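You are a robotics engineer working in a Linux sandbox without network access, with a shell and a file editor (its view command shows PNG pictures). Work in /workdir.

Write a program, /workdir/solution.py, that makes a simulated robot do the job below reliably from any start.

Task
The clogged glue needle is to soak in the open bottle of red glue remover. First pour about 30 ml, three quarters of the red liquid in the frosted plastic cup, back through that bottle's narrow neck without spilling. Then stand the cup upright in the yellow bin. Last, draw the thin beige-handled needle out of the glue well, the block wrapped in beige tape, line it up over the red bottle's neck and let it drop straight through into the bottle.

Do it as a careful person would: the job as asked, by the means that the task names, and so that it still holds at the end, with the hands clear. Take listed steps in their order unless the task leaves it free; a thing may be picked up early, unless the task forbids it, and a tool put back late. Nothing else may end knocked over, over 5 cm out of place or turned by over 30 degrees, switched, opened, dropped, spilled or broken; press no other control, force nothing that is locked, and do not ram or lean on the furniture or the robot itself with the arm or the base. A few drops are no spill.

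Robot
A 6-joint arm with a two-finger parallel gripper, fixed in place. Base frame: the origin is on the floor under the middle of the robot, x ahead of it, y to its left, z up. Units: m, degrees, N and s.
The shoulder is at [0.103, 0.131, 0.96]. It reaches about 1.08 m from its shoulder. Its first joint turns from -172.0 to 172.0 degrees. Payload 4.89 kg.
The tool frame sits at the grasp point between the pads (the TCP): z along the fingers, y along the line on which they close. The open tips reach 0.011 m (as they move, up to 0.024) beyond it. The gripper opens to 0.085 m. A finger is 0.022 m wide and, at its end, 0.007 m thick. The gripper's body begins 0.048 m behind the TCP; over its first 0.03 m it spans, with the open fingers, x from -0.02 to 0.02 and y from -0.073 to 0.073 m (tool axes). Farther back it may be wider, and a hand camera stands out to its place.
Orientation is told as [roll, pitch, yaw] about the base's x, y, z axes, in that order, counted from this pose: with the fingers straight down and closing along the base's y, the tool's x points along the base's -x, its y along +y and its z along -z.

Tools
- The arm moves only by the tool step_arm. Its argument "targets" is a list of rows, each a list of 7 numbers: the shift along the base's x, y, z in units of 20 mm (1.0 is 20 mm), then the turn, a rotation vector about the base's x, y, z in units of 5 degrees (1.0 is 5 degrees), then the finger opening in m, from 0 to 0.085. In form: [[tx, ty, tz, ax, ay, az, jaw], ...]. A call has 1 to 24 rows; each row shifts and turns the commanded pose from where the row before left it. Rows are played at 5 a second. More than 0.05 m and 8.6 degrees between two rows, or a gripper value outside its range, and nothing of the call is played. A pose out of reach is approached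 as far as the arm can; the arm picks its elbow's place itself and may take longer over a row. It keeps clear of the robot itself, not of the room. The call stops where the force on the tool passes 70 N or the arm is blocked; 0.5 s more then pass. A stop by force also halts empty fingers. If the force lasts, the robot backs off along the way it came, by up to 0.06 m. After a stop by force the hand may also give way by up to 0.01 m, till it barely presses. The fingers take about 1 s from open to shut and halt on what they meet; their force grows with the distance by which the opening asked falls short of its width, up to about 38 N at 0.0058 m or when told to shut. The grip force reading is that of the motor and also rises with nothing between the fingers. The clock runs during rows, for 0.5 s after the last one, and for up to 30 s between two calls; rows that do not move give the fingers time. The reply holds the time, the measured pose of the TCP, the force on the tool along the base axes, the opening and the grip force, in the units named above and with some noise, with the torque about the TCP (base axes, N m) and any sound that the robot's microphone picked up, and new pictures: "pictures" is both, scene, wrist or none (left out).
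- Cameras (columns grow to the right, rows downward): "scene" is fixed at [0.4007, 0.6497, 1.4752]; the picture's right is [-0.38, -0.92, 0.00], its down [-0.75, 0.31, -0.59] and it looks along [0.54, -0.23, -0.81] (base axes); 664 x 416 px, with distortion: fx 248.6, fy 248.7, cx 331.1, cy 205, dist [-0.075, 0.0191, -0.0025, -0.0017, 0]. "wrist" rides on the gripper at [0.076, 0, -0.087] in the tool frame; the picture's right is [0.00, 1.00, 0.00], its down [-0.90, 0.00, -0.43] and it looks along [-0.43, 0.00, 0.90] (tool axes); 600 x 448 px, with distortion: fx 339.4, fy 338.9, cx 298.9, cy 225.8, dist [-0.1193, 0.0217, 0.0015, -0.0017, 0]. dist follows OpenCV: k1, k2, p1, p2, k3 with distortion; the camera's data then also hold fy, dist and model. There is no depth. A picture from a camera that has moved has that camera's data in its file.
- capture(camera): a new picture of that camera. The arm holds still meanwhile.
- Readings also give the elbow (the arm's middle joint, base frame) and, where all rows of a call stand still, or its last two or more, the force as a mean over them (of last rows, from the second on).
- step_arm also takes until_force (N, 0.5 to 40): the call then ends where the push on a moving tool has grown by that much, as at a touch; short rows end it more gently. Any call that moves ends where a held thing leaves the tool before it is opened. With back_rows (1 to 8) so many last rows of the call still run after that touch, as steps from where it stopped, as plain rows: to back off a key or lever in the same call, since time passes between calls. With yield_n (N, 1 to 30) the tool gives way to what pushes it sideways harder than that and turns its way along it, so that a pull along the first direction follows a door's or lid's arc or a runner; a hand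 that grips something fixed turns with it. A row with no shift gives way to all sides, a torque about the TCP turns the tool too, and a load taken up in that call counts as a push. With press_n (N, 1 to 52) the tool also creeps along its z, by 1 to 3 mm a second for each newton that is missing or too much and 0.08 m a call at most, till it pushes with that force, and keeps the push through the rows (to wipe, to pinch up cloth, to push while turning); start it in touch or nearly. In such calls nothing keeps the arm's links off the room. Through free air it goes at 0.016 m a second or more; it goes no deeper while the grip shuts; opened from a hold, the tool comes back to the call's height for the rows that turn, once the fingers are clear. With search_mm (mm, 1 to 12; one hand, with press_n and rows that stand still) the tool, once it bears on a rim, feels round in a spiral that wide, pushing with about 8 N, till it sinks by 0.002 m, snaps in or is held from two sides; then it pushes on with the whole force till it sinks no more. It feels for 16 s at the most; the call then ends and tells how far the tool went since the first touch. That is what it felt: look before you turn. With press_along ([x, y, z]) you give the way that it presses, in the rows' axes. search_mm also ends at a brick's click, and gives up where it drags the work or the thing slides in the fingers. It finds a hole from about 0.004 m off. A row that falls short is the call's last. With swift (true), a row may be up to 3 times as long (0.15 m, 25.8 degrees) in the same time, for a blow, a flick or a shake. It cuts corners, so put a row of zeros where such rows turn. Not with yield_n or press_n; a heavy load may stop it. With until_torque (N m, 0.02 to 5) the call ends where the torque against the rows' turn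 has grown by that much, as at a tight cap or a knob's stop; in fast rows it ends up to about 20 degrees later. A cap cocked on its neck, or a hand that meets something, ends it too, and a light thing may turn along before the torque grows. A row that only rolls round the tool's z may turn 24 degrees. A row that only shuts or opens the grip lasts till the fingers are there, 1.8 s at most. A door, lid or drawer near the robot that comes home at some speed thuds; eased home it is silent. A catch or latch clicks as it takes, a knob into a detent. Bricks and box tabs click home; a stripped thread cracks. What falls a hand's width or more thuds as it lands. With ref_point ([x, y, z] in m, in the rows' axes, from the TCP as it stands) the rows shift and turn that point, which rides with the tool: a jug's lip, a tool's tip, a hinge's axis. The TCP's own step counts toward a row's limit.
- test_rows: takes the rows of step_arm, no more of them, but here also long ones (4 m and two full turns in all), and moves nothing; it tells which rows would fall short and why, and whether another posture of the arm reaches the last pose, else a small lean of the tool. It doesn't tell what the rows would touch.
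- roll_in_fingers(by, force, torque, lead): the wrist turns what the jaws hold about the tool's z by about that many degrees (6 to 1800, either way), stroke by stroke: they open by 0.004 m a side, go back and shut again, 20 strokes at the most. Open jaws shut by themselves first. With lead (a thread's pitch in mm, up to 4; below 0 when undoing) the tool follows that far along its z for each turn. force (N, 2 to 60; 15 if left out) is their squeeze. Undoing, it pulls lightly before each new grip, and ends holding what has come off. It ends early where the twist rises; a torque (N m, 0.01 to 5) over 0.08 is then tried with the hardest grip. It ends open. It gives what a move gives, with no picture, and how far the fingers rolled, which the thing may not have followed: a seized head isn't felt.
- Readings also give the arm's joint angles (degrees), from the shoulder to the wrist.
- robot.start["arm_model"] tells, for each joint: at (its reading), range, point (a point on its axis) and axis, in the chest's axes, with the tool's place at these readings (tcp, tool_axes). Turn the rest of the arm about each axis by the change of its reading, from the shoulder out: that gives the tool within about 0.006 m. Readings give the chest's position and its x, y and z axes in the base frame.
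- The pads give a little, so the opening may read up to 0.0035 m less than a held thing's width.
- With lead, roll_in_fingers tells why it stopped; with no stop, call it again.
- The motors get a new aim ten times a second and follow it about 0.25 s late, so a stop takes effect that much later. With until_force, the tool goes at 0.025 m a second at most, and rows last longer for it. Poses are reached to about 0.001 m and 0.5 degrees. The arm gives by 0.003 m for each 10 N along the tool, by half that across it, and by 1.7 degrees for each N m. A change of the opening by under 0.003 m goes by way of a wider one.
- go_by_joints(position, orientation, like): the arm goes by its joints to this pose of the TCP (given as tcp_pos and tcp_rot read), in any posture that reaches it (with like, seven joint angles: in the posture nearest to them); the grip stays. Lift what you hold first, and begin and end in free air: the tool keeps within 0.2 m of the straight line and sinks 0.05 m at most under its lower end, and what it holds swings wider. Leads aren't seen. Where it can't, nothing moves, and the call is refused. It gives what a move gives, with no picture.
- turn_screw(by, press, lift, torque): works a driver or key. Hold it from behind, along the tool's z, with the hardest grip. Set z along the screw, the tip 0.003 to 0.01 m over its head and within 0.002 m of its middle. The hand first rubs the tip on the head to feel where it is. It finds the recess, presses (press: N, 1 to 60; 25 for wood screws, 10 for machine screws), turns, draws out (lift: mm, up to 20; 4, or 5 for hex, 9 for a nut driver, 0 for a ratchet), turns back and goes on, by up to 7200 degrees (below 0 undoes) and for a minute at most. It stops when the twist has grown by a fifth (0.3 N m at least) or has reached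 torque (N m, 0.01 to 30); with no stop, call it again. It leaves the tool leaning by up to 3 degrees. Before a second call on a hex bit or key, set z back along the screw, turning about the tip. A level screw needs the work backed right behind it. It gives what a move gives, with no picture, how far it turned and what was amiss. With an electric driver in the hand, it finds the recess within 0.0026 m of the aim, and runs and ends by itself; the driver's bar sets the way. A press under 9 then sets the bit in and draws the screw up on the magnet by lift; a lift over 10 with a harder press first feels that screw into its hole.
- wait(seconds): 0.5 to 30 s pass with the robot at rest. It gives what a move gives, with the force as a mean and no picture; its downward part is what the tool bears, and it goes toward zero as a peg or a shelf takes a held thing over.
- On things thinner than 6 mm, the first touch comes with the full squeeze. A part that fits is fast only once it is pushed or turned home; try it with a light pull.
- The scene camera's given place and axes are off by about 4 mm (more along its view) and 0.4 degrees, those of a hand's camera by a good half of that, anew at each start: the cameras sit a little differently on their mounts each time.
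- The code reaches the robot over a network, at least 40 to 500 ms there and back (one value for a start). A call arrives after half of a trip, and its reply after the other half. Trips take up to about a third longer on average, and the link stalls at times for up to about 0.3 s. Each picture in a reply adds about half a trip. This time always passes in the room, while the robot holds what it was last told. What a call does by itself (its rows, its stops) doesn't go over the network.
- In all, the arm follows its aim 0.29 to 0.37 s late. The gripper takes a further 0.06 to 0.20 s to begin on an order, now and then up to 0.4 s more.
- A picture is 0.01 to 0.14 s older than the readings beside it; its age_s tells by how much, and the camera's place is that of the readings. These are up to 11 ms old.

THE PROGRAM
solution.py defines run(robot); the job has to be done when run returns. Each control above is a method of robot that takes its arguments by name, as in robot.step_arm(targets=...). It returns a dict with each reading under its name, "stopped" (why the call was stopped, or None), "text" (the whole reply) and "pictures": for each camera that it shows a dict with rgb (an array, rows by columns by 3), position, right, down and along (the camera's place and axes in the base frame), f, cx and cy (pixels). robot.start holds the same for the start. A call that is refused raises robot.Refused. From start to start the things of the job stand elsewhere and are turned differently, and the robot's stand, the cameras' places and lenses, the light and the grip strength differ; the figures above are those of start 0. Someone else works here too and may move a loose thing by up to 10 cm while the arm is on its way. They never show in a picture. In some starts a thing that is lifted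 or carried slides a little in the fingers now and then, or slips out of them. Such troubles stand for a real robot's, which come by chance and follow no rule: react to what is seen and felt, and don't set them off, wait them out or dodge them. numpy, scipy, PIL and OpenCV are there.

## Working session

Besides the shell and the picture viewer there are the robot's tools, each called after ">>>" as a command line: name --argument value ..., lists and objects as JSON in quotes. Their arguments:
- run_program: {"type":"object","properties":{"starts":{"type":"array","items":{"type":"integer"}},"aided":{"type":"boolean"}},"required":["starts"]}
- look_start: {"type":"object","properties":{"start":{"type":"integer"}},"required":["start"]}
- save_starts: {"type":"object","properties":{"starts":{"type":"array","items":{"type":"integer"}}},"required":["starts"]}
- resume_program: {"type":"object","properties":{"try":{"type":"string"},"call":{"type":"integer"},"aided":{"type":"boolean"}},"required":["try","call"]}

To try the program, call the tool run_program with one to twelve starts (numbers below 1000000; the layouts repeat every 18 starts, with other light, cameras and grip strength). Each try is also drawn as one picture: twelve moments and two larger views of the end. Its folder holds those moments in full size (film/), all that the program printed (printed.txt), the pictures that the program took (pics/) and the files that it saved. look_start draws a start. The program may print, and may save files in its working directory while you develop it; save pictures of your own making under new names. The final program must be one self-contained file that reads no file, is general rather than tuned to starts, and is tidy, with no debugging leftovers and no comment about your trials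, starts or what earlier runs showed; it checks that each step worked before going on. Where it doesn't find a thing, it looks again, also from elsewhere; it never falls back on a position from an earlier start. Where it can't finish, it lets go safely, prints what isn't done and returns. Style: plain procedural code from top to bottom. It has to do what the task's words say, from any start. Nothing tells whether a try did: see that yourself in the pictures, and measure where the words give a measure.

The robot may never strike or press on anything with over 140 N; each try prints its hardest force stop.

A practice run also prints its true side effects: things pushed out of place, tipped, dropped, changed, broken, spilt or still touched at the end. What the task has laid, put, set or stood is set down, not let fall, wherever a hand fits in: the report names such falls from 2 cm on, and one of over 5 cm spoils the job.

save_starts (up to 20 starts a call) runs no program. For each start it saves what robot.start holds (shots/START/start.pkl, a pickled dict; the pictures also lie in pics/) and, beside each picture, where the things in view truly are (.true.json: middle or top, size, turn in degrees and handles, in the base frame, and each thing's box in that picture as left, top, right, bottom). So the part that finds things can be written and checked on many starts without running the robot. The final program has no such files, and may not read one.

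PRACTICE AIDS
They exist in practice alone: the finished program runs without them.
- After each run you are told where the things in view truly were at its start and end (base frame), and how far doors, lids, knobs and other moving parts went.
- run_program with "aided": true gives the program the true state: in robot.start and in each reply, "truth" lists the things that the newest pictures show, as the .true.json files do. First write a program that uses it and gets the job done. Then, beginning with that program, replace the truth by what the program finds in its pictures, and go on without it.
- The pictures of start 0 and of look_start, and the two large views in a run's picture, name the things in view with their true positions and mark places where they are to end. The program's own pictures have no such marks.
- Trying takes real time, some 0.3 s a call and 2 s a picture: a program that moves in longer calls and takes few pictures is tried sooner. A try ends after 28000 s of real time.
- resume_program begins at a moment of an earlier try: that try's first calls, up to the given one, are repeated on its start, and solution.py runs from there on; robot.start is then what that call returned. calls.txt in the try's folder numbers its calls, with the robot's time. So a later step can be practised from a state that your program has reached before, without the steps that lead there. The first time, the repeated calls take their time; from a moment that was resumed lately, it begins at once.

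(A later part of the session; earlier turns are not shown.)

View /workdir/pics/m.png

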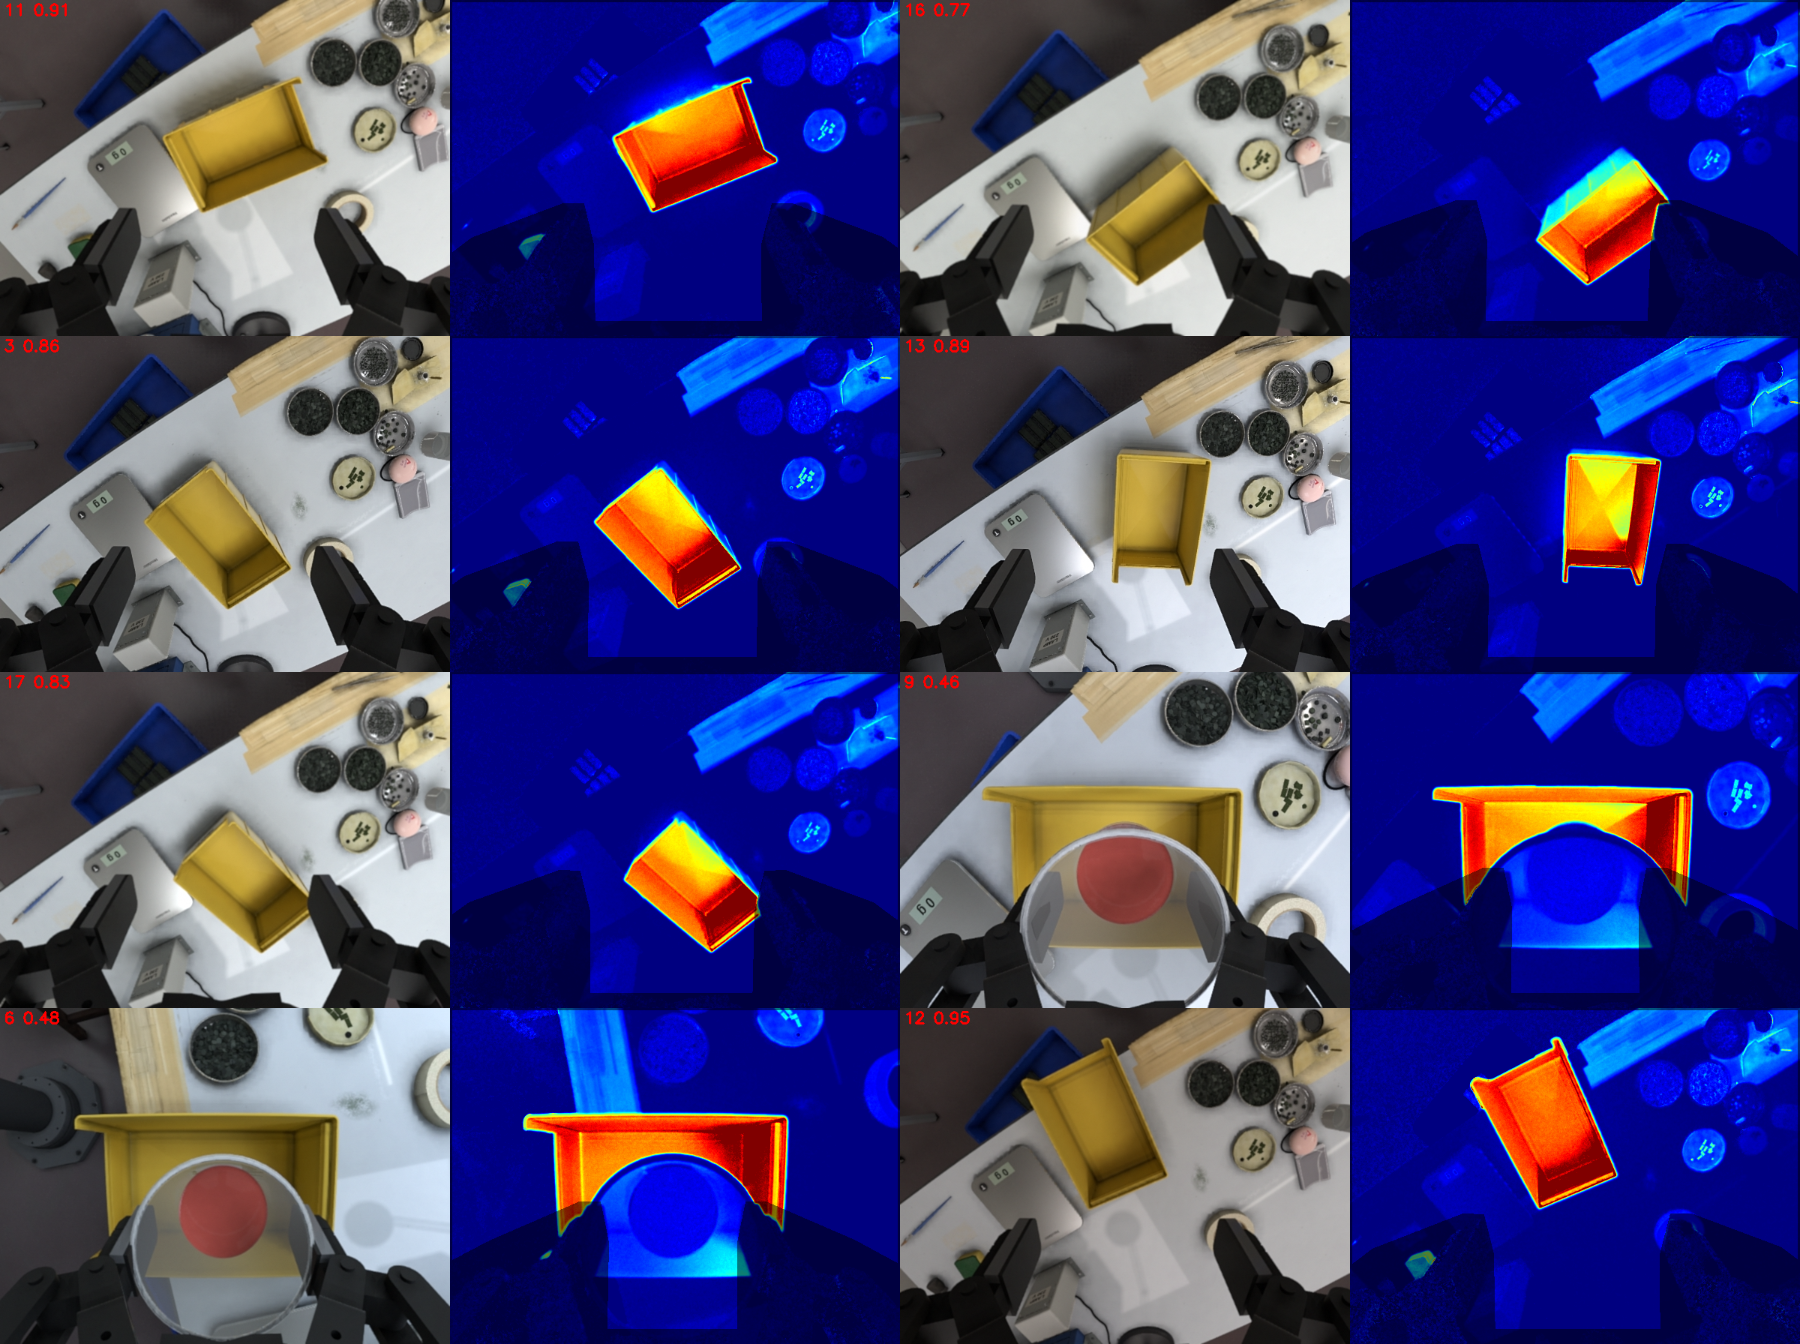

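```bash
cd /workdir && ls -la . src dev && cat src/10_head.py src/15_geo.py
```

```text
.:
total 52
drwxr-xr-x  8 agent agent  4096 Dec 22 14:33 .
drwxr-xr-x 22 root  root   4096 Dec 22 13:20 ..
drwxr-xr-x  2 agent agent  4096 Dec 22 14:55 dev
drwxr-xr-x  2 agent agent  4096 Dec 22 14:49 pics
drwxr-xr-x 44 agent agent  4096 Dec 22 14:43 runs
drwxr-xr-x 20 agent agent  4096 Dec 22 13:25 shots
-rw-r--r--  1 agent agent 13542 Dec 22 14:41 solution.py
drwxr-xr-x  2 agent agent  4096 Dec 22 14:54 src
drwxr-xr-x  3 agent agent  4096 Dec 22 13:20 start0
-rw-r--r--  1 agent agent  1188 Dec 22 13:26 survey.py

dev:
total 120
drwxr-xr-x 2 agent agent 4096 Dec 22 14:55 .
drwxr-xr-x 8 agent agent 4096 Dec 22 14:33 ..
-rw-r--r-- 1 agent agent 6091 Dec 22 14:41 base.py
-rw-r--r-- 1 agent agent 3326 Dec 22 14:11 cal.py
-rw-r--r-- 1 agent agent 2525 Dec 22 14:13 cal2.py
-rw-r--r-- 1 agent agent  566 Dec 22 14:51 data.py
-rw-r--r-- 1 agent agent  973 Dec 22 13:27 e1.py
-rw-r--r-- 1 agent agent  312 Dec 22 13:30 e2.py
-rw-r--r-- 1 agent agent 1993 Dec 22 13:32 e3.py
-rw-r--r-- 1 agent agent  707 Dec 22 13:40 e4.py
-rw-r--r-- 1 agent agent  486 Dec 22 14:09 e5.py
-rw-r--r-- 1 agent agent 3857 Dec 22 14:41 e6.py
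-rw-r--r-- 1 agent agent 2159 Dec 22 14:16 geo.py
-rw-r--r-- 1 agent agent 4479 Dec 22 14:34 layouts.pkl
-rw-r--r-- 1 agent agent 1271 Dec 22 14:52 lib.py
-rw-r--r-- 1 agent agent  475 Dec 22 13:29 mos.py
-rw-r--r-- 1 agent agent 1130 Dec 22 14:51 mounts.pkl
-rw-r--r-- 1 agent agent 3594 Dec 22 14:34 plan.py
-rw-rw-rw- 1 agent agent    1 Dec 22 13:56 queue.txt
-rw-r--r-- 1 agent agent  390 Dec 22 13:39 show.py
-rw-r--r-- 1 agent agent  467 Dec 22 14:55 t_bin.py
-rw-r--r-- 1 agent agent 1051 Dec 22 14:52 t_fing.py
-rw-r--r-- 1 agent agent 2182 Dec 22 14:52 t_hand.py
-rw-r--r-- 1 agent agent 1532 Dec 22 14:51 t_mount.py
-rw-r--r-- 1 agent agent 1845 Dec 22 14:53 t_neck.py
-rw-r--r-- 1 agent agent 1308 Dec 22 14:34 t_plan.py
-rw-r--r-- 1 agent agent 1209 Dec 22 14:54 t_spot.py
-rw-r--r-- 1 agent agent  903 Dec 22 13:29 z.py

src:
total 32
drwxr-xr-x 2 agent agent 4096 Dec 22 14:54 .
drwxr-xr-x 8 agent agent 4096 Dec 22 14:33 ..
-rw-r--r-- 1 agent agent 2105 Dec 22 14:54 10_head.py
-rw-r--r-- 1 agent agent 1035 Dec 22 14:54 15_geo.py
-rw-r--r-- 1 agent agent 7648 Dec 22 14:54 30_cam.py
-rw-r--r-- 1 agent agent 6519 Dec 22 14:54 40_find.py
"""Pour three quarters of the cup into the remover bottle, bin the cup, drop the needle in the bottle.

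Lengths are in metres, angles in degrees, volumes in millilitres. The hand's attitude is a heading and
a pitch: the fingers point along the heading, that far below level, with the camera on the upper side.
"""
import cv2
import numpy as np
from scipy.ndimage import gaussian_filter1d
from scipy.optimize import brentq, least_squares, minimize
from scipy.spatial.transform import Rotation

UP = np.array([0.0, 0.0, 1.0])
ORIGIN = np.zeros(3)

# The robot.
SHOULDER = np.array([0.06, 0.0, 0.96])
UPPER_ARM, FOREARM = 0.425, 0.392
WRIST_BACK, WRIST_LINK, WRIST_SIDE = 0.242, 0.1, 0.134
STRETCH = UPPER_ARM + FOREARM - 0.006
OPEN = 0.085
LENS = np.array([0.0757, 0.0, -0.087])
LENS_AXES = np.array([[0.0, 1.0, 0.0], [-0.9027, 0.0, -0.4303], [-0.4303, 0.0, 0.9027]])
FINGER_EDGES = np.array([
    [[-10.7, 42.5, 3.5], [-10.7, 42.5, -22.5]], [[7.3, 41.4, 7.5], [-6.7, 41.6, 7.5]],
    [[11.3, 43, 8], [11.3, 47.5, 8]], [[11.3, 48.6, 5.5], [11.3, 48.6, 1.5]]]) / 1000
EDGE_CONTRAST = {"grey": 0.03, "pale": 0.03, "red": 0.015, "yellow": 0.04}
HAND_BALLS = np.array([
    [0, 0.052, -0.06, 0.023], [0, -0.052, -0.06, 0.023], [0, 0.02, -0.068, 0.023],
    [0, -0.02, -0.068, 0.023], [0, 0.025, -0.1, 0.033], [0, -0.025, -0.1, 0.033],
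    [0, 0, -0.125, 0.04], [0, 0, -0.17, 0.045], [0, 0, -WRIST_BACK, 0.065],
    [0.085, 0, -0.105, 0.035], [0.05, 0, -0.125, 0.03], [-0.052, 0, -0.125, 0.03]])

# The bench, and the sizes of the things on it.
BENCH = 0.75
CARRY = BENCH + 0.24
RIM_HEIGHT, RIM_RADIUS, RIM_THICKNESS = 0.085, 0.0364, 0.002
CUP_DEPTH, CUP_MOUTH, CUP_FLOOR = 0.083, 0.0356, 0.0292
BOTTLE_RADIUS, NECK_RADIUS, NECK_TOP = 0.0235, 0.011, BENCH + 0.133
COLLAR_RADIUS, COLLAR_DROP, COLLAR_THICKNESS = 0.0135, 0.0157, 0.0022
GLUE_RADIUS, GLUE_TOP = 0.028, BENCH + 0.126
BIN_WIDTH, BIN_LENGTH, BIN_HEIGHT, BIN_FLOOR = 0.148, 0.232, 0.125, BENCH + 0.004
WELL_MOUTH = BENCH + 0.039
NEEDLE_LENGTH, HANDLE_LENGTH = 0.068, 0.023

state = {}


class Unfinished(Exception):
    """A step can't be completed."""


# Geometry

def unit(v):
    return v / np.linalg.norm(v, axis=-1, keepdims=True)


def level(heading):
    return np.array([np.cos(np.radians(heading)), np.sin(np.radians(heading)), 0.0])


def at_height(place, z):
    return np.array([place[0], place[1], z])


def heading_of(way):
    return np.degrees(np.arctan2(way[1], way[0]))


def facing(place):
    """The heading from a place to the robot: the middle of the wrist's range there."""
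    return heading_of(place - SHOULDER) + 180


def apart(a, b):
    return np.hypot(a[0] - b[0], a[1] - b[1])


def tool_axes(heading, pitch):
    cos, sin = level(pitch)[:2]
    x, z = level(heading) * sin + UP * cos, level(heading) * cos - UP * sin
    return np.column_stack([x, np.cross(z, x), z])


def arc(start, end, count):
    """Level unit vectors from one heading to another."""
    angles = np.radians(np.linspace(start, end, count))
    return np.column_stack([np.cos(angles), np.sin(angles), np.zeros(count)])


def spokes(count):
    return arc(0, 360 - 360 / count, count)
```

```bash
cd /workdir && cat src/30_cam.py src/40_find.py
```

```text
# Pictures

def project(view, points):
    x, y, z = np.moveaxis((points - view["place"]) @ view["axes"].T, -1, 0)
    z = np.maximum(z, 0.3 * np.hypot(x, y) + 1e-6)
    x, y = x / z, y / z
    k1, k2, p1, p2, k3 = view["dist"]
    q = x * x + y * y
    gain = 1 + q * (k1 + q * (k2 + q * k3))
    return np.stack([view["cx"] + view["f"] * (x * gain + 2 * p1 * x * y + p2 * (q + 2 * x * x)),
                     view["cy"] + view["fy"] * (y * gain + p1 * (q + 2 * y * y) + 2 * p2 * x * y)], -1)


def rays(view, pixels):
    lens = np.array([[view["f"], 0, view["cx"]], [0, view["fy"], view["cy"]], [0, 0, 1]])
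    flat = cv2.undistortPointsIter(np.asarray(pixels, float).reshape(-1, 1, 2), lens, view["dist"],
                                   None, None, (cv2.TERM_CRITERIA_COUNT, 20, 0))[:, 0]
    return unit(np.column_stack([flat, np.ones(len(flat))]) @ view["axes"])


def on_plane(view, pixels, z):
    ways = rays(view, pixels)
    return view["place"] + ways * (z - view["place"][2]) / np.minimum(ways[:, 2:], -0.01)


def sample(image, pixels):
    grid = np.asarray(pixels, np.float32).reshape(-1, 2)
    padded = np.resize(grid, (len(grid) // 1000 + 1, 1000, 2))
    values = cv2.remap(image, padded, None, cv2.INTER_LINEAR, borderMode=cv2.BORDER_REPLICATE)
    return values.ravel()[:len(grid)].reshape(np.shape(pixels)[:-1])


def probe(view, layer, places, offsets):
    """A layer's values at these offsets round each of the places."""
    return sample(view[layer], project(view, places[:, None] + offsets))


def outline(view, points):
    return cv2.convexHull(np.clip(project(view, points), -3000, 3000).round().astype(np.int32))


def read_picture(reply):
    """The wrist picture as grey, red and yellow layers, with the part that the hand leaves free."""
    shot = reply["pictures"]["wrist"]
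    axes = np.array([shot["right"], shot["down"], shot["along"]], float)
    tool = axes.T @ LENS_AXES
    view = {"axes": axes, "place": np.array(shot["position"]) + tool @ state["mount"], "tool": tool,
            "tcp": np.array(shot["position"]) - tool @ LENS, "width": reply["gripper_width"],
            "f": shot["f"], "fy": shot.get("fy", shot["f"]), "cx": shot["cx"], "cy": shot["cy"],
            "dist": np.array(shot.get("dist", np.zeros(5)), float)}
    image = shot["rgb"] / state["white"]
    image = (image / max(np.percentile(image[::4, ::4].min(-1), 85), 0.5)).astype(np.float32)
    r, g, b = cv2.split(image)
    view["grey"] = (r + g + b) / 3
    view["pale"] = (g + b) / 2
    view["yellow"] = (g - b) / (g + b + 0.05)
    view["red"] = (r - g) / (r + g + 0.05) - 0.7 * np.maximum(view["yellow"], 0)
    view["free"] = np.zeros_like(r)
    view["free"][3:-20, 3:-3] = 1
    half, tip = view["width"] / 2, finger_tip(view["width"]) + 0.002
    finger = np.array([[0.012, half, tip], [-0.012, half - 0.001, tip], [0.012, half + 0.01, tip],
                       [0.018, half + 0.03, -0.022], [0.02, 0.075, -0.045], [0.02, 0.07, -0.07],
                       [-0.02, half / 2, -0.07], [-0.012, half - 0.001, tip - 0.04]])
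    for part in [finger, finger * [1, -1, 1]] + state["held"]:
        cv2.fillConvexPoly(view["free"], outline(view, view["tcp"] + part @ tool.T), 0)
    return view


def finger_tip(width):
    """How far the tips reach beyond the TCP at this opening."""
    return np.interp(width, [0, 0.03, 0.06, OPEN], [0.021, 0.0205, 0.016, 0.008])


def edge_pixels(view, edges):
    return project(view, np.vstack([edge[0] for edge in edges]))


def edge_evidence(view, edges, usable, steps):
    """Normals of the edges in the picture, and how much like that edge the picture looks along each."""
    normals, evidence = [], []
    for points, layer, sign, inside in edges:
        pixels = project(view, points)
        across = unit(np.gradient(pixels, axis=0)[:, ::-1] * [-1, 1] + 1e-9)
        across *= np.sign(np.sum(across * (pixels - project(view, inside))))
        profiles = sample(view[layer], pixels[:, None] + steps[:, None] * across[:, None])
        rise = gaussian_filter1d(profiles, 3.5, axis=1, order=1) * 4 / EDGE_CONTRAST[layer]
        rise = np.maximum(sign * rise, 0) if sign else np.abs(rise)
        normals.append(across)
        evidence.append(rise / (1 + rise))
    seen = sample(usable, edge_pixels(view, edges)) > 0.5
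    return np.vstack(normals)[seen], np.vstack(evidence)[seen], seen


def fit_edges(view, model, guess, spread, usable=None):
    """Fit a model to the picture; gives its parameters and each edge's score, from 0 to 1.

    model(parameters) lists edges as (points, layer, sign, inside). The sign tells whether the layer
    rises (1), falls (-1) or does either (0) across the edge, going away from the point inside.
    """
    usable = view["free"] if usable is None else usable
    guess, spread = np.array(guess, float), np.array(spread, float)
    random = np.random.default_rng(0)
    steps = np.arange(-40, 40.1, 0.25)
    best = np.zeros(len(guess))
    for scatter, blurs in ((1.0, (3, 3, 2, 2, 1.5, 1, 1)), (0.2, (1.5, 1, 1, 0.6, 0.3, 0.1)), (0.04, (0.1,) * 6)):
        edges = model(guess + best * spread)
        normals, evidence, seen = edge_evidence(view, edges, usable, steps)
        if seen.mean() < 0.3:
            return guess, np.zeros(len(edges))
        pixels = edge_pixels(view, edges)
        slopes = [np.sum((edge_pixels(view, model(guess + (best + nudge) * spread)) - pixels)[seen] * normals, 1)
                  for nudge in 0.02 * np.eye(len(guess))]
        shifts = scatter * random.normal(size=(1500, len(guess)))
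        for blur in blurs:
            index = np.clip((shifts @ slopes / 0.02 - steps[0]) * 4 + 0.5, 0, len(steps) - 1).astype(int)
            match = gaussian_filter1d(evidence, 4 * blur, axis=1)[np.arange(len(evidence)), index]
            order = np.argsort(0.1 * np.sum((best + shifts) ** 2, 1) - match.sum(1))
            elite = shifts[order[:40]]
            shifts = np.vstack([elite, np.tile(elite, (15, 1))
                                + random.normal(size=(600, 40)) @ (elite - elite.mean(0)) / 9])
        best = best + elite[0]
    owners = np.repeat(np.arange(len(edges)), [len(edge[0]) for edge in edges])[seen]
    counts = np.maximum(np.bincount(owners, minlength=len(edges)), [len(edge[0]) / 2 for edge in edges])
    return guess + best * spread, np.bincount(owners, match[order[0]], len(edges)) / counts


def band_edges(view, points, thickness, inside):
    """Both outlines of a round wire that runs along the points."""
    aside = unit(np.cross(np.gradient(points, axis=0), points - view["place"])) * thickness / 2
    return [(points + aside, "pale", 0, inside), (points - aside, "pale", 0, inside)]


def calibrate(replies):
    """Find the camera's colour cast from the white bench, and its seat on the mount from the open fingers."""
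    colours = np.vstack([reply["pictures"]["wrist"]["rgb"][::4, ::4].reshape(-1, 3) for reply in replies])
    colours = colours[colours.max(1) < 250]
    state["white"] = np.median(colours[colours.min(1) >= np.percentile(colours.min(1), 65)], 0)
    views = [read_picture(reply) for reply in replies]
    brightest = np.minimum(np.max([view["grey"] for view in views], 0), 0.8)
    view = dict(views[0], place=LENS, axes=LENS_AXES, grey=brightest / 4)

    def fingers(mount):
        return [(np.linspace(a, b, 10) * [1, side, 1] - mount, "grey", 1, np.array([0.003, side * 0.045, -0.003]) - mount)
                for a, b in FINGER_EDGES for side in (-1, 1)]

    mount, scores = fit_edges(view, fingers, ORIGIN, [0.002, 0.002, 0.004], np.ones_like(brightest))
    if scores.mean() > 0.3:
        state["mount"] = mount


# Finding things on the bench. Each spot_ function gives (score, place) for one picture.

NOTHING = (0.0, None)


def best_of(finds):
    return max(finds, key=lambda find: find[0], default=NOTHING)


def red_patches(view, z):
    """Middles of the red patches that have about a vessel's width, taken to lie at height z."""
    mask = ((view["red"] > 0.07) & (view["grey"] > 0.15)).astype(np.uint8)
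    depth = cv2.distanceTransform(cv2.morphologyEx(mask, cv2.MORPH_CLOSE, np.ones((7, 7))), cv2.DIST_L2, 5)
    depth *= view["free"]
    for _ in range(12):
        _, size, _, pixel = cv2.minMaxLoc(depth)
        cv2.circle(depth, pixel, int(size) + 2, 0, -1)
        place = on_plane(view, pixel, z)[0]
        if 0.009 < size * np.linalg.norm(place - view["place"]) / view["f"] < 0.05 and apart(place, SHOULDER) < 1.25:
            yield place


def fit_standing_cup(view, rim, spread):
    ring = spokes(48)

    def model(p):
        middle, pool = np.array([p[0], p[1], p[2]]), np.array([p[0], p[1], p[2] - p[3]])
        return (band_edges(view, middle + RIM_RADIUS * ring, RIM_THICKNESS, middle)
                + [(pool + cup_radius(p[3]) * ring, "red", -1, pool)])

    found, scores = fit_edges(view, model, [*rim, 0.072], [spread, spread, 0.001, 0.004])
    return min(scores[:2].mean(), scores[2]), found[:3]


def spot_cup(view):
    return best_of(fit_standing_cup(view, at_height(place, BENCH + RIM_HEIGHT), 0.008)
                   for place in red_patches(view, BENCH + 0.012))


def neck_edges(view, neck):
    away = heading_of(neck - view["place"])
    far = arc(away - 85, away + 85, 20)
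    top = neck - UP * COLLAR_DROP
    under = top - UP * COLLAR_THICKNESS
    return [(neck + NECK_RADIUS * far, "pale", 1, neck), (top + COLLAR_RADIUS * far, "pale", 0, top),
            (top - NECK_RADIUS * far, "red", -1, top), (under + NECK_RADIUS * far, "pale", 0, under),
            (under - COLLAR_RADIUS * far, "red", 1, under)]


def fit_bottle(view, neck, spread):
    away = heading_of(neck - view["place"])
    wall = np.linspace(-0.12, -0.04, 16)[:, None] * UP

    def model(p):
        sides = [(p + wall + side * BOTTLE_RADIUS * level(away + 90), "pale", 0, p + wall) for side in (-1, 1)]
        return neck_edges(view, p) + (sides if spread > 0.003 else [])

    found, scores = fit_edges(view, model, neck, [spread, spread, 0.001])
    return np.sqrt(scores[:5].mean() * scores[[2, 4]].mean()), found


def spot_bottle(view):
    return best_of(fit_bottle(view, at_height(place, NECK_TOP), 0.01)
                   for place in red_patches(view, BENCH + 0.08))


def marked_places(view, mask, z, stride):
    """Where the marked pixels would lie at height z, as far as that is near the robot."""
    pixels = np.argwhere((mask & (view["free"] > 0))[::stride, ::stride])[:, ::-1] * stride
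    places = on_plane(view, pixels, z) if len(pixels) else np.zeros((0, 3))
    return places[apart(places.T, SHOULDER) < 1.25]


def peak(scores, places):
    if not len(places) or scores.max() <= 0:
        return NOTHING
    top = (scores > 0.8 * scores.max()) & (apart(places.T, places[scores.argmax()]) < 0.012)
    return float(scores.max()), places[top].mean(0)


def spot_glue_bottle(view):
    """The clear bottle is only in the way: an even white cap over a grey body."""
    neutral = np.hypot(view["red"], view["yellow"]) < 0.07
    bright = cv2.blur(view["grey"], (7, 7)) > cv2.blur(view["grey"], (41, 41)) + 0.04
    places = marked_places(view, neutral & bright, GLUE_TOP, 2)
    cap = probe(view, "grey", places, np.vstack([0.01 * spokes(10), 0.005 * spokes(4)])).min(1)
    body = np.vstack([0.021 * spokes(12) - UP * drop for drop in (0.045, 0.08, 0.115)])
    shade = probe(view, "grey", places, body) / np.maximum(cap[:, None], 0.8)
    greyish = (shade > 0.3) & (shade < 0.85) & (np.abs(probe(view, "yellow", places, body)) < 0.07)
    greyish &= probe(view, "red", places, body) < 0.03
    edge = np.clip((cap[:, None] - probe(view, "grey", places, 0.018 * spokes(16))) / 0.08, 0, 1)
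    return peak(greyish.mean(1) * edge.mean(1) * (cap > 0.8), places)


def spot_well(view):
    """The well's mouth is a dark hole in a grey ring, with beige tape all round."""
    mask = (view["grey"] < 0.5) & (view["yellow"] < 0.12) & (cv2.blur(view["yellow"], (41, 41)) > 0.08)
    places = marked_places(view, mask, WELL_MOUTH, 1)
    hole = probe(view, "grey", places, 0.002 * spokes(6)).max(1)
    ring = np.minimum(probe(view, "grey", places, 0.0058 * spokes(12)), 0.6).mean(1)
    bare = np.clip((0.16 - probe(view, "yellow", places, 0.005 * spokes(12))) / 0.06, 0, 1).mean(1)
    top = 0.019 * spokes(16) - UP * 0.015
    tape = np.clip(probe(view, "yellow", places, top) / 0.12, 0, 1) * (probe(view, "grey", places, top) > 0.4)
    return peak(np.clip((ring - hole) / 0.3, 0, 1) * bare * tape.mean(1) ** 3, places)


def spot_bin(view):
    """Match the bin's outline to the deep yellow in the picture. Its place is (x, y, heading of the low front)."""
    mask = ((view["yellow"] > 0.36) & (view["grey"] > 0.12)).astype(np.uint8)
    mask = cv2.morphologyEx(cv2.morphologyEx(mask, cv2.MORPH_OPEN, np.ones((5, 5))), cv2.MORPH_CLOSE, np.ones((7, 7)))
    places = marked_places(view, mask > 0, BENCH + BIN_HEIGHT / 2, 4)
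    if len(places) < 150:
        return NOTHING
    free = view["free"][::2, ::2] > 0
    yellow = (mask[::2, ::2] > 0) & free
    across = np.linspace(-0.5, 0.5, 5)
    parts = [np.stack(np.meshgrid(*spans), -1).reshape(-1, 3) * [BIN_LENGTH, BIN_WIDTH, BIN_HEIGHT] for spans in (
        (across, across, [0, 0.55]), ([-0.5], across, [0, 1]),
        (across, [-0.5, -0.45], [0, 1]), (across, [0.45, 0.5], [0, 1]))]

    def mismatch(pose):
        drawn = np.zeros(free.shape, np.uint8)
        for part in parts:
            points = at_height(pose, BENCH) + part @ [level(pose[2]), level(pose[2] + 90), UP]
            cv2.fillConvexPoly(drawn, outline(view, points), 1, shift=1)
        drawn = (drawn > 0) & free
        return 1 - np.count_nonzero(drawn & yellow) / np.count_nonzero(drawn | yellow)

    fits = []
    for heading in range(0, 360, 45):
        guess = at_height(np.median(places, 0), heading)
        simplex = guess + np.vstack([ORIGIN, np.diag([0.03, 0.03, 20])])
        fits.append(minimize(mismatch, guess, method="Nelder-Mead", options={"initial_simplex": simplex, "maxfev": 100}))
    return best_of((1 - fit.fun, fit.x) for fit in fits)


def cup_radius(depth):
    return CUP_MOUTH + (CUP_FLOOR - CUP_MOUTH) * depth / CUP_DEPTH
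```

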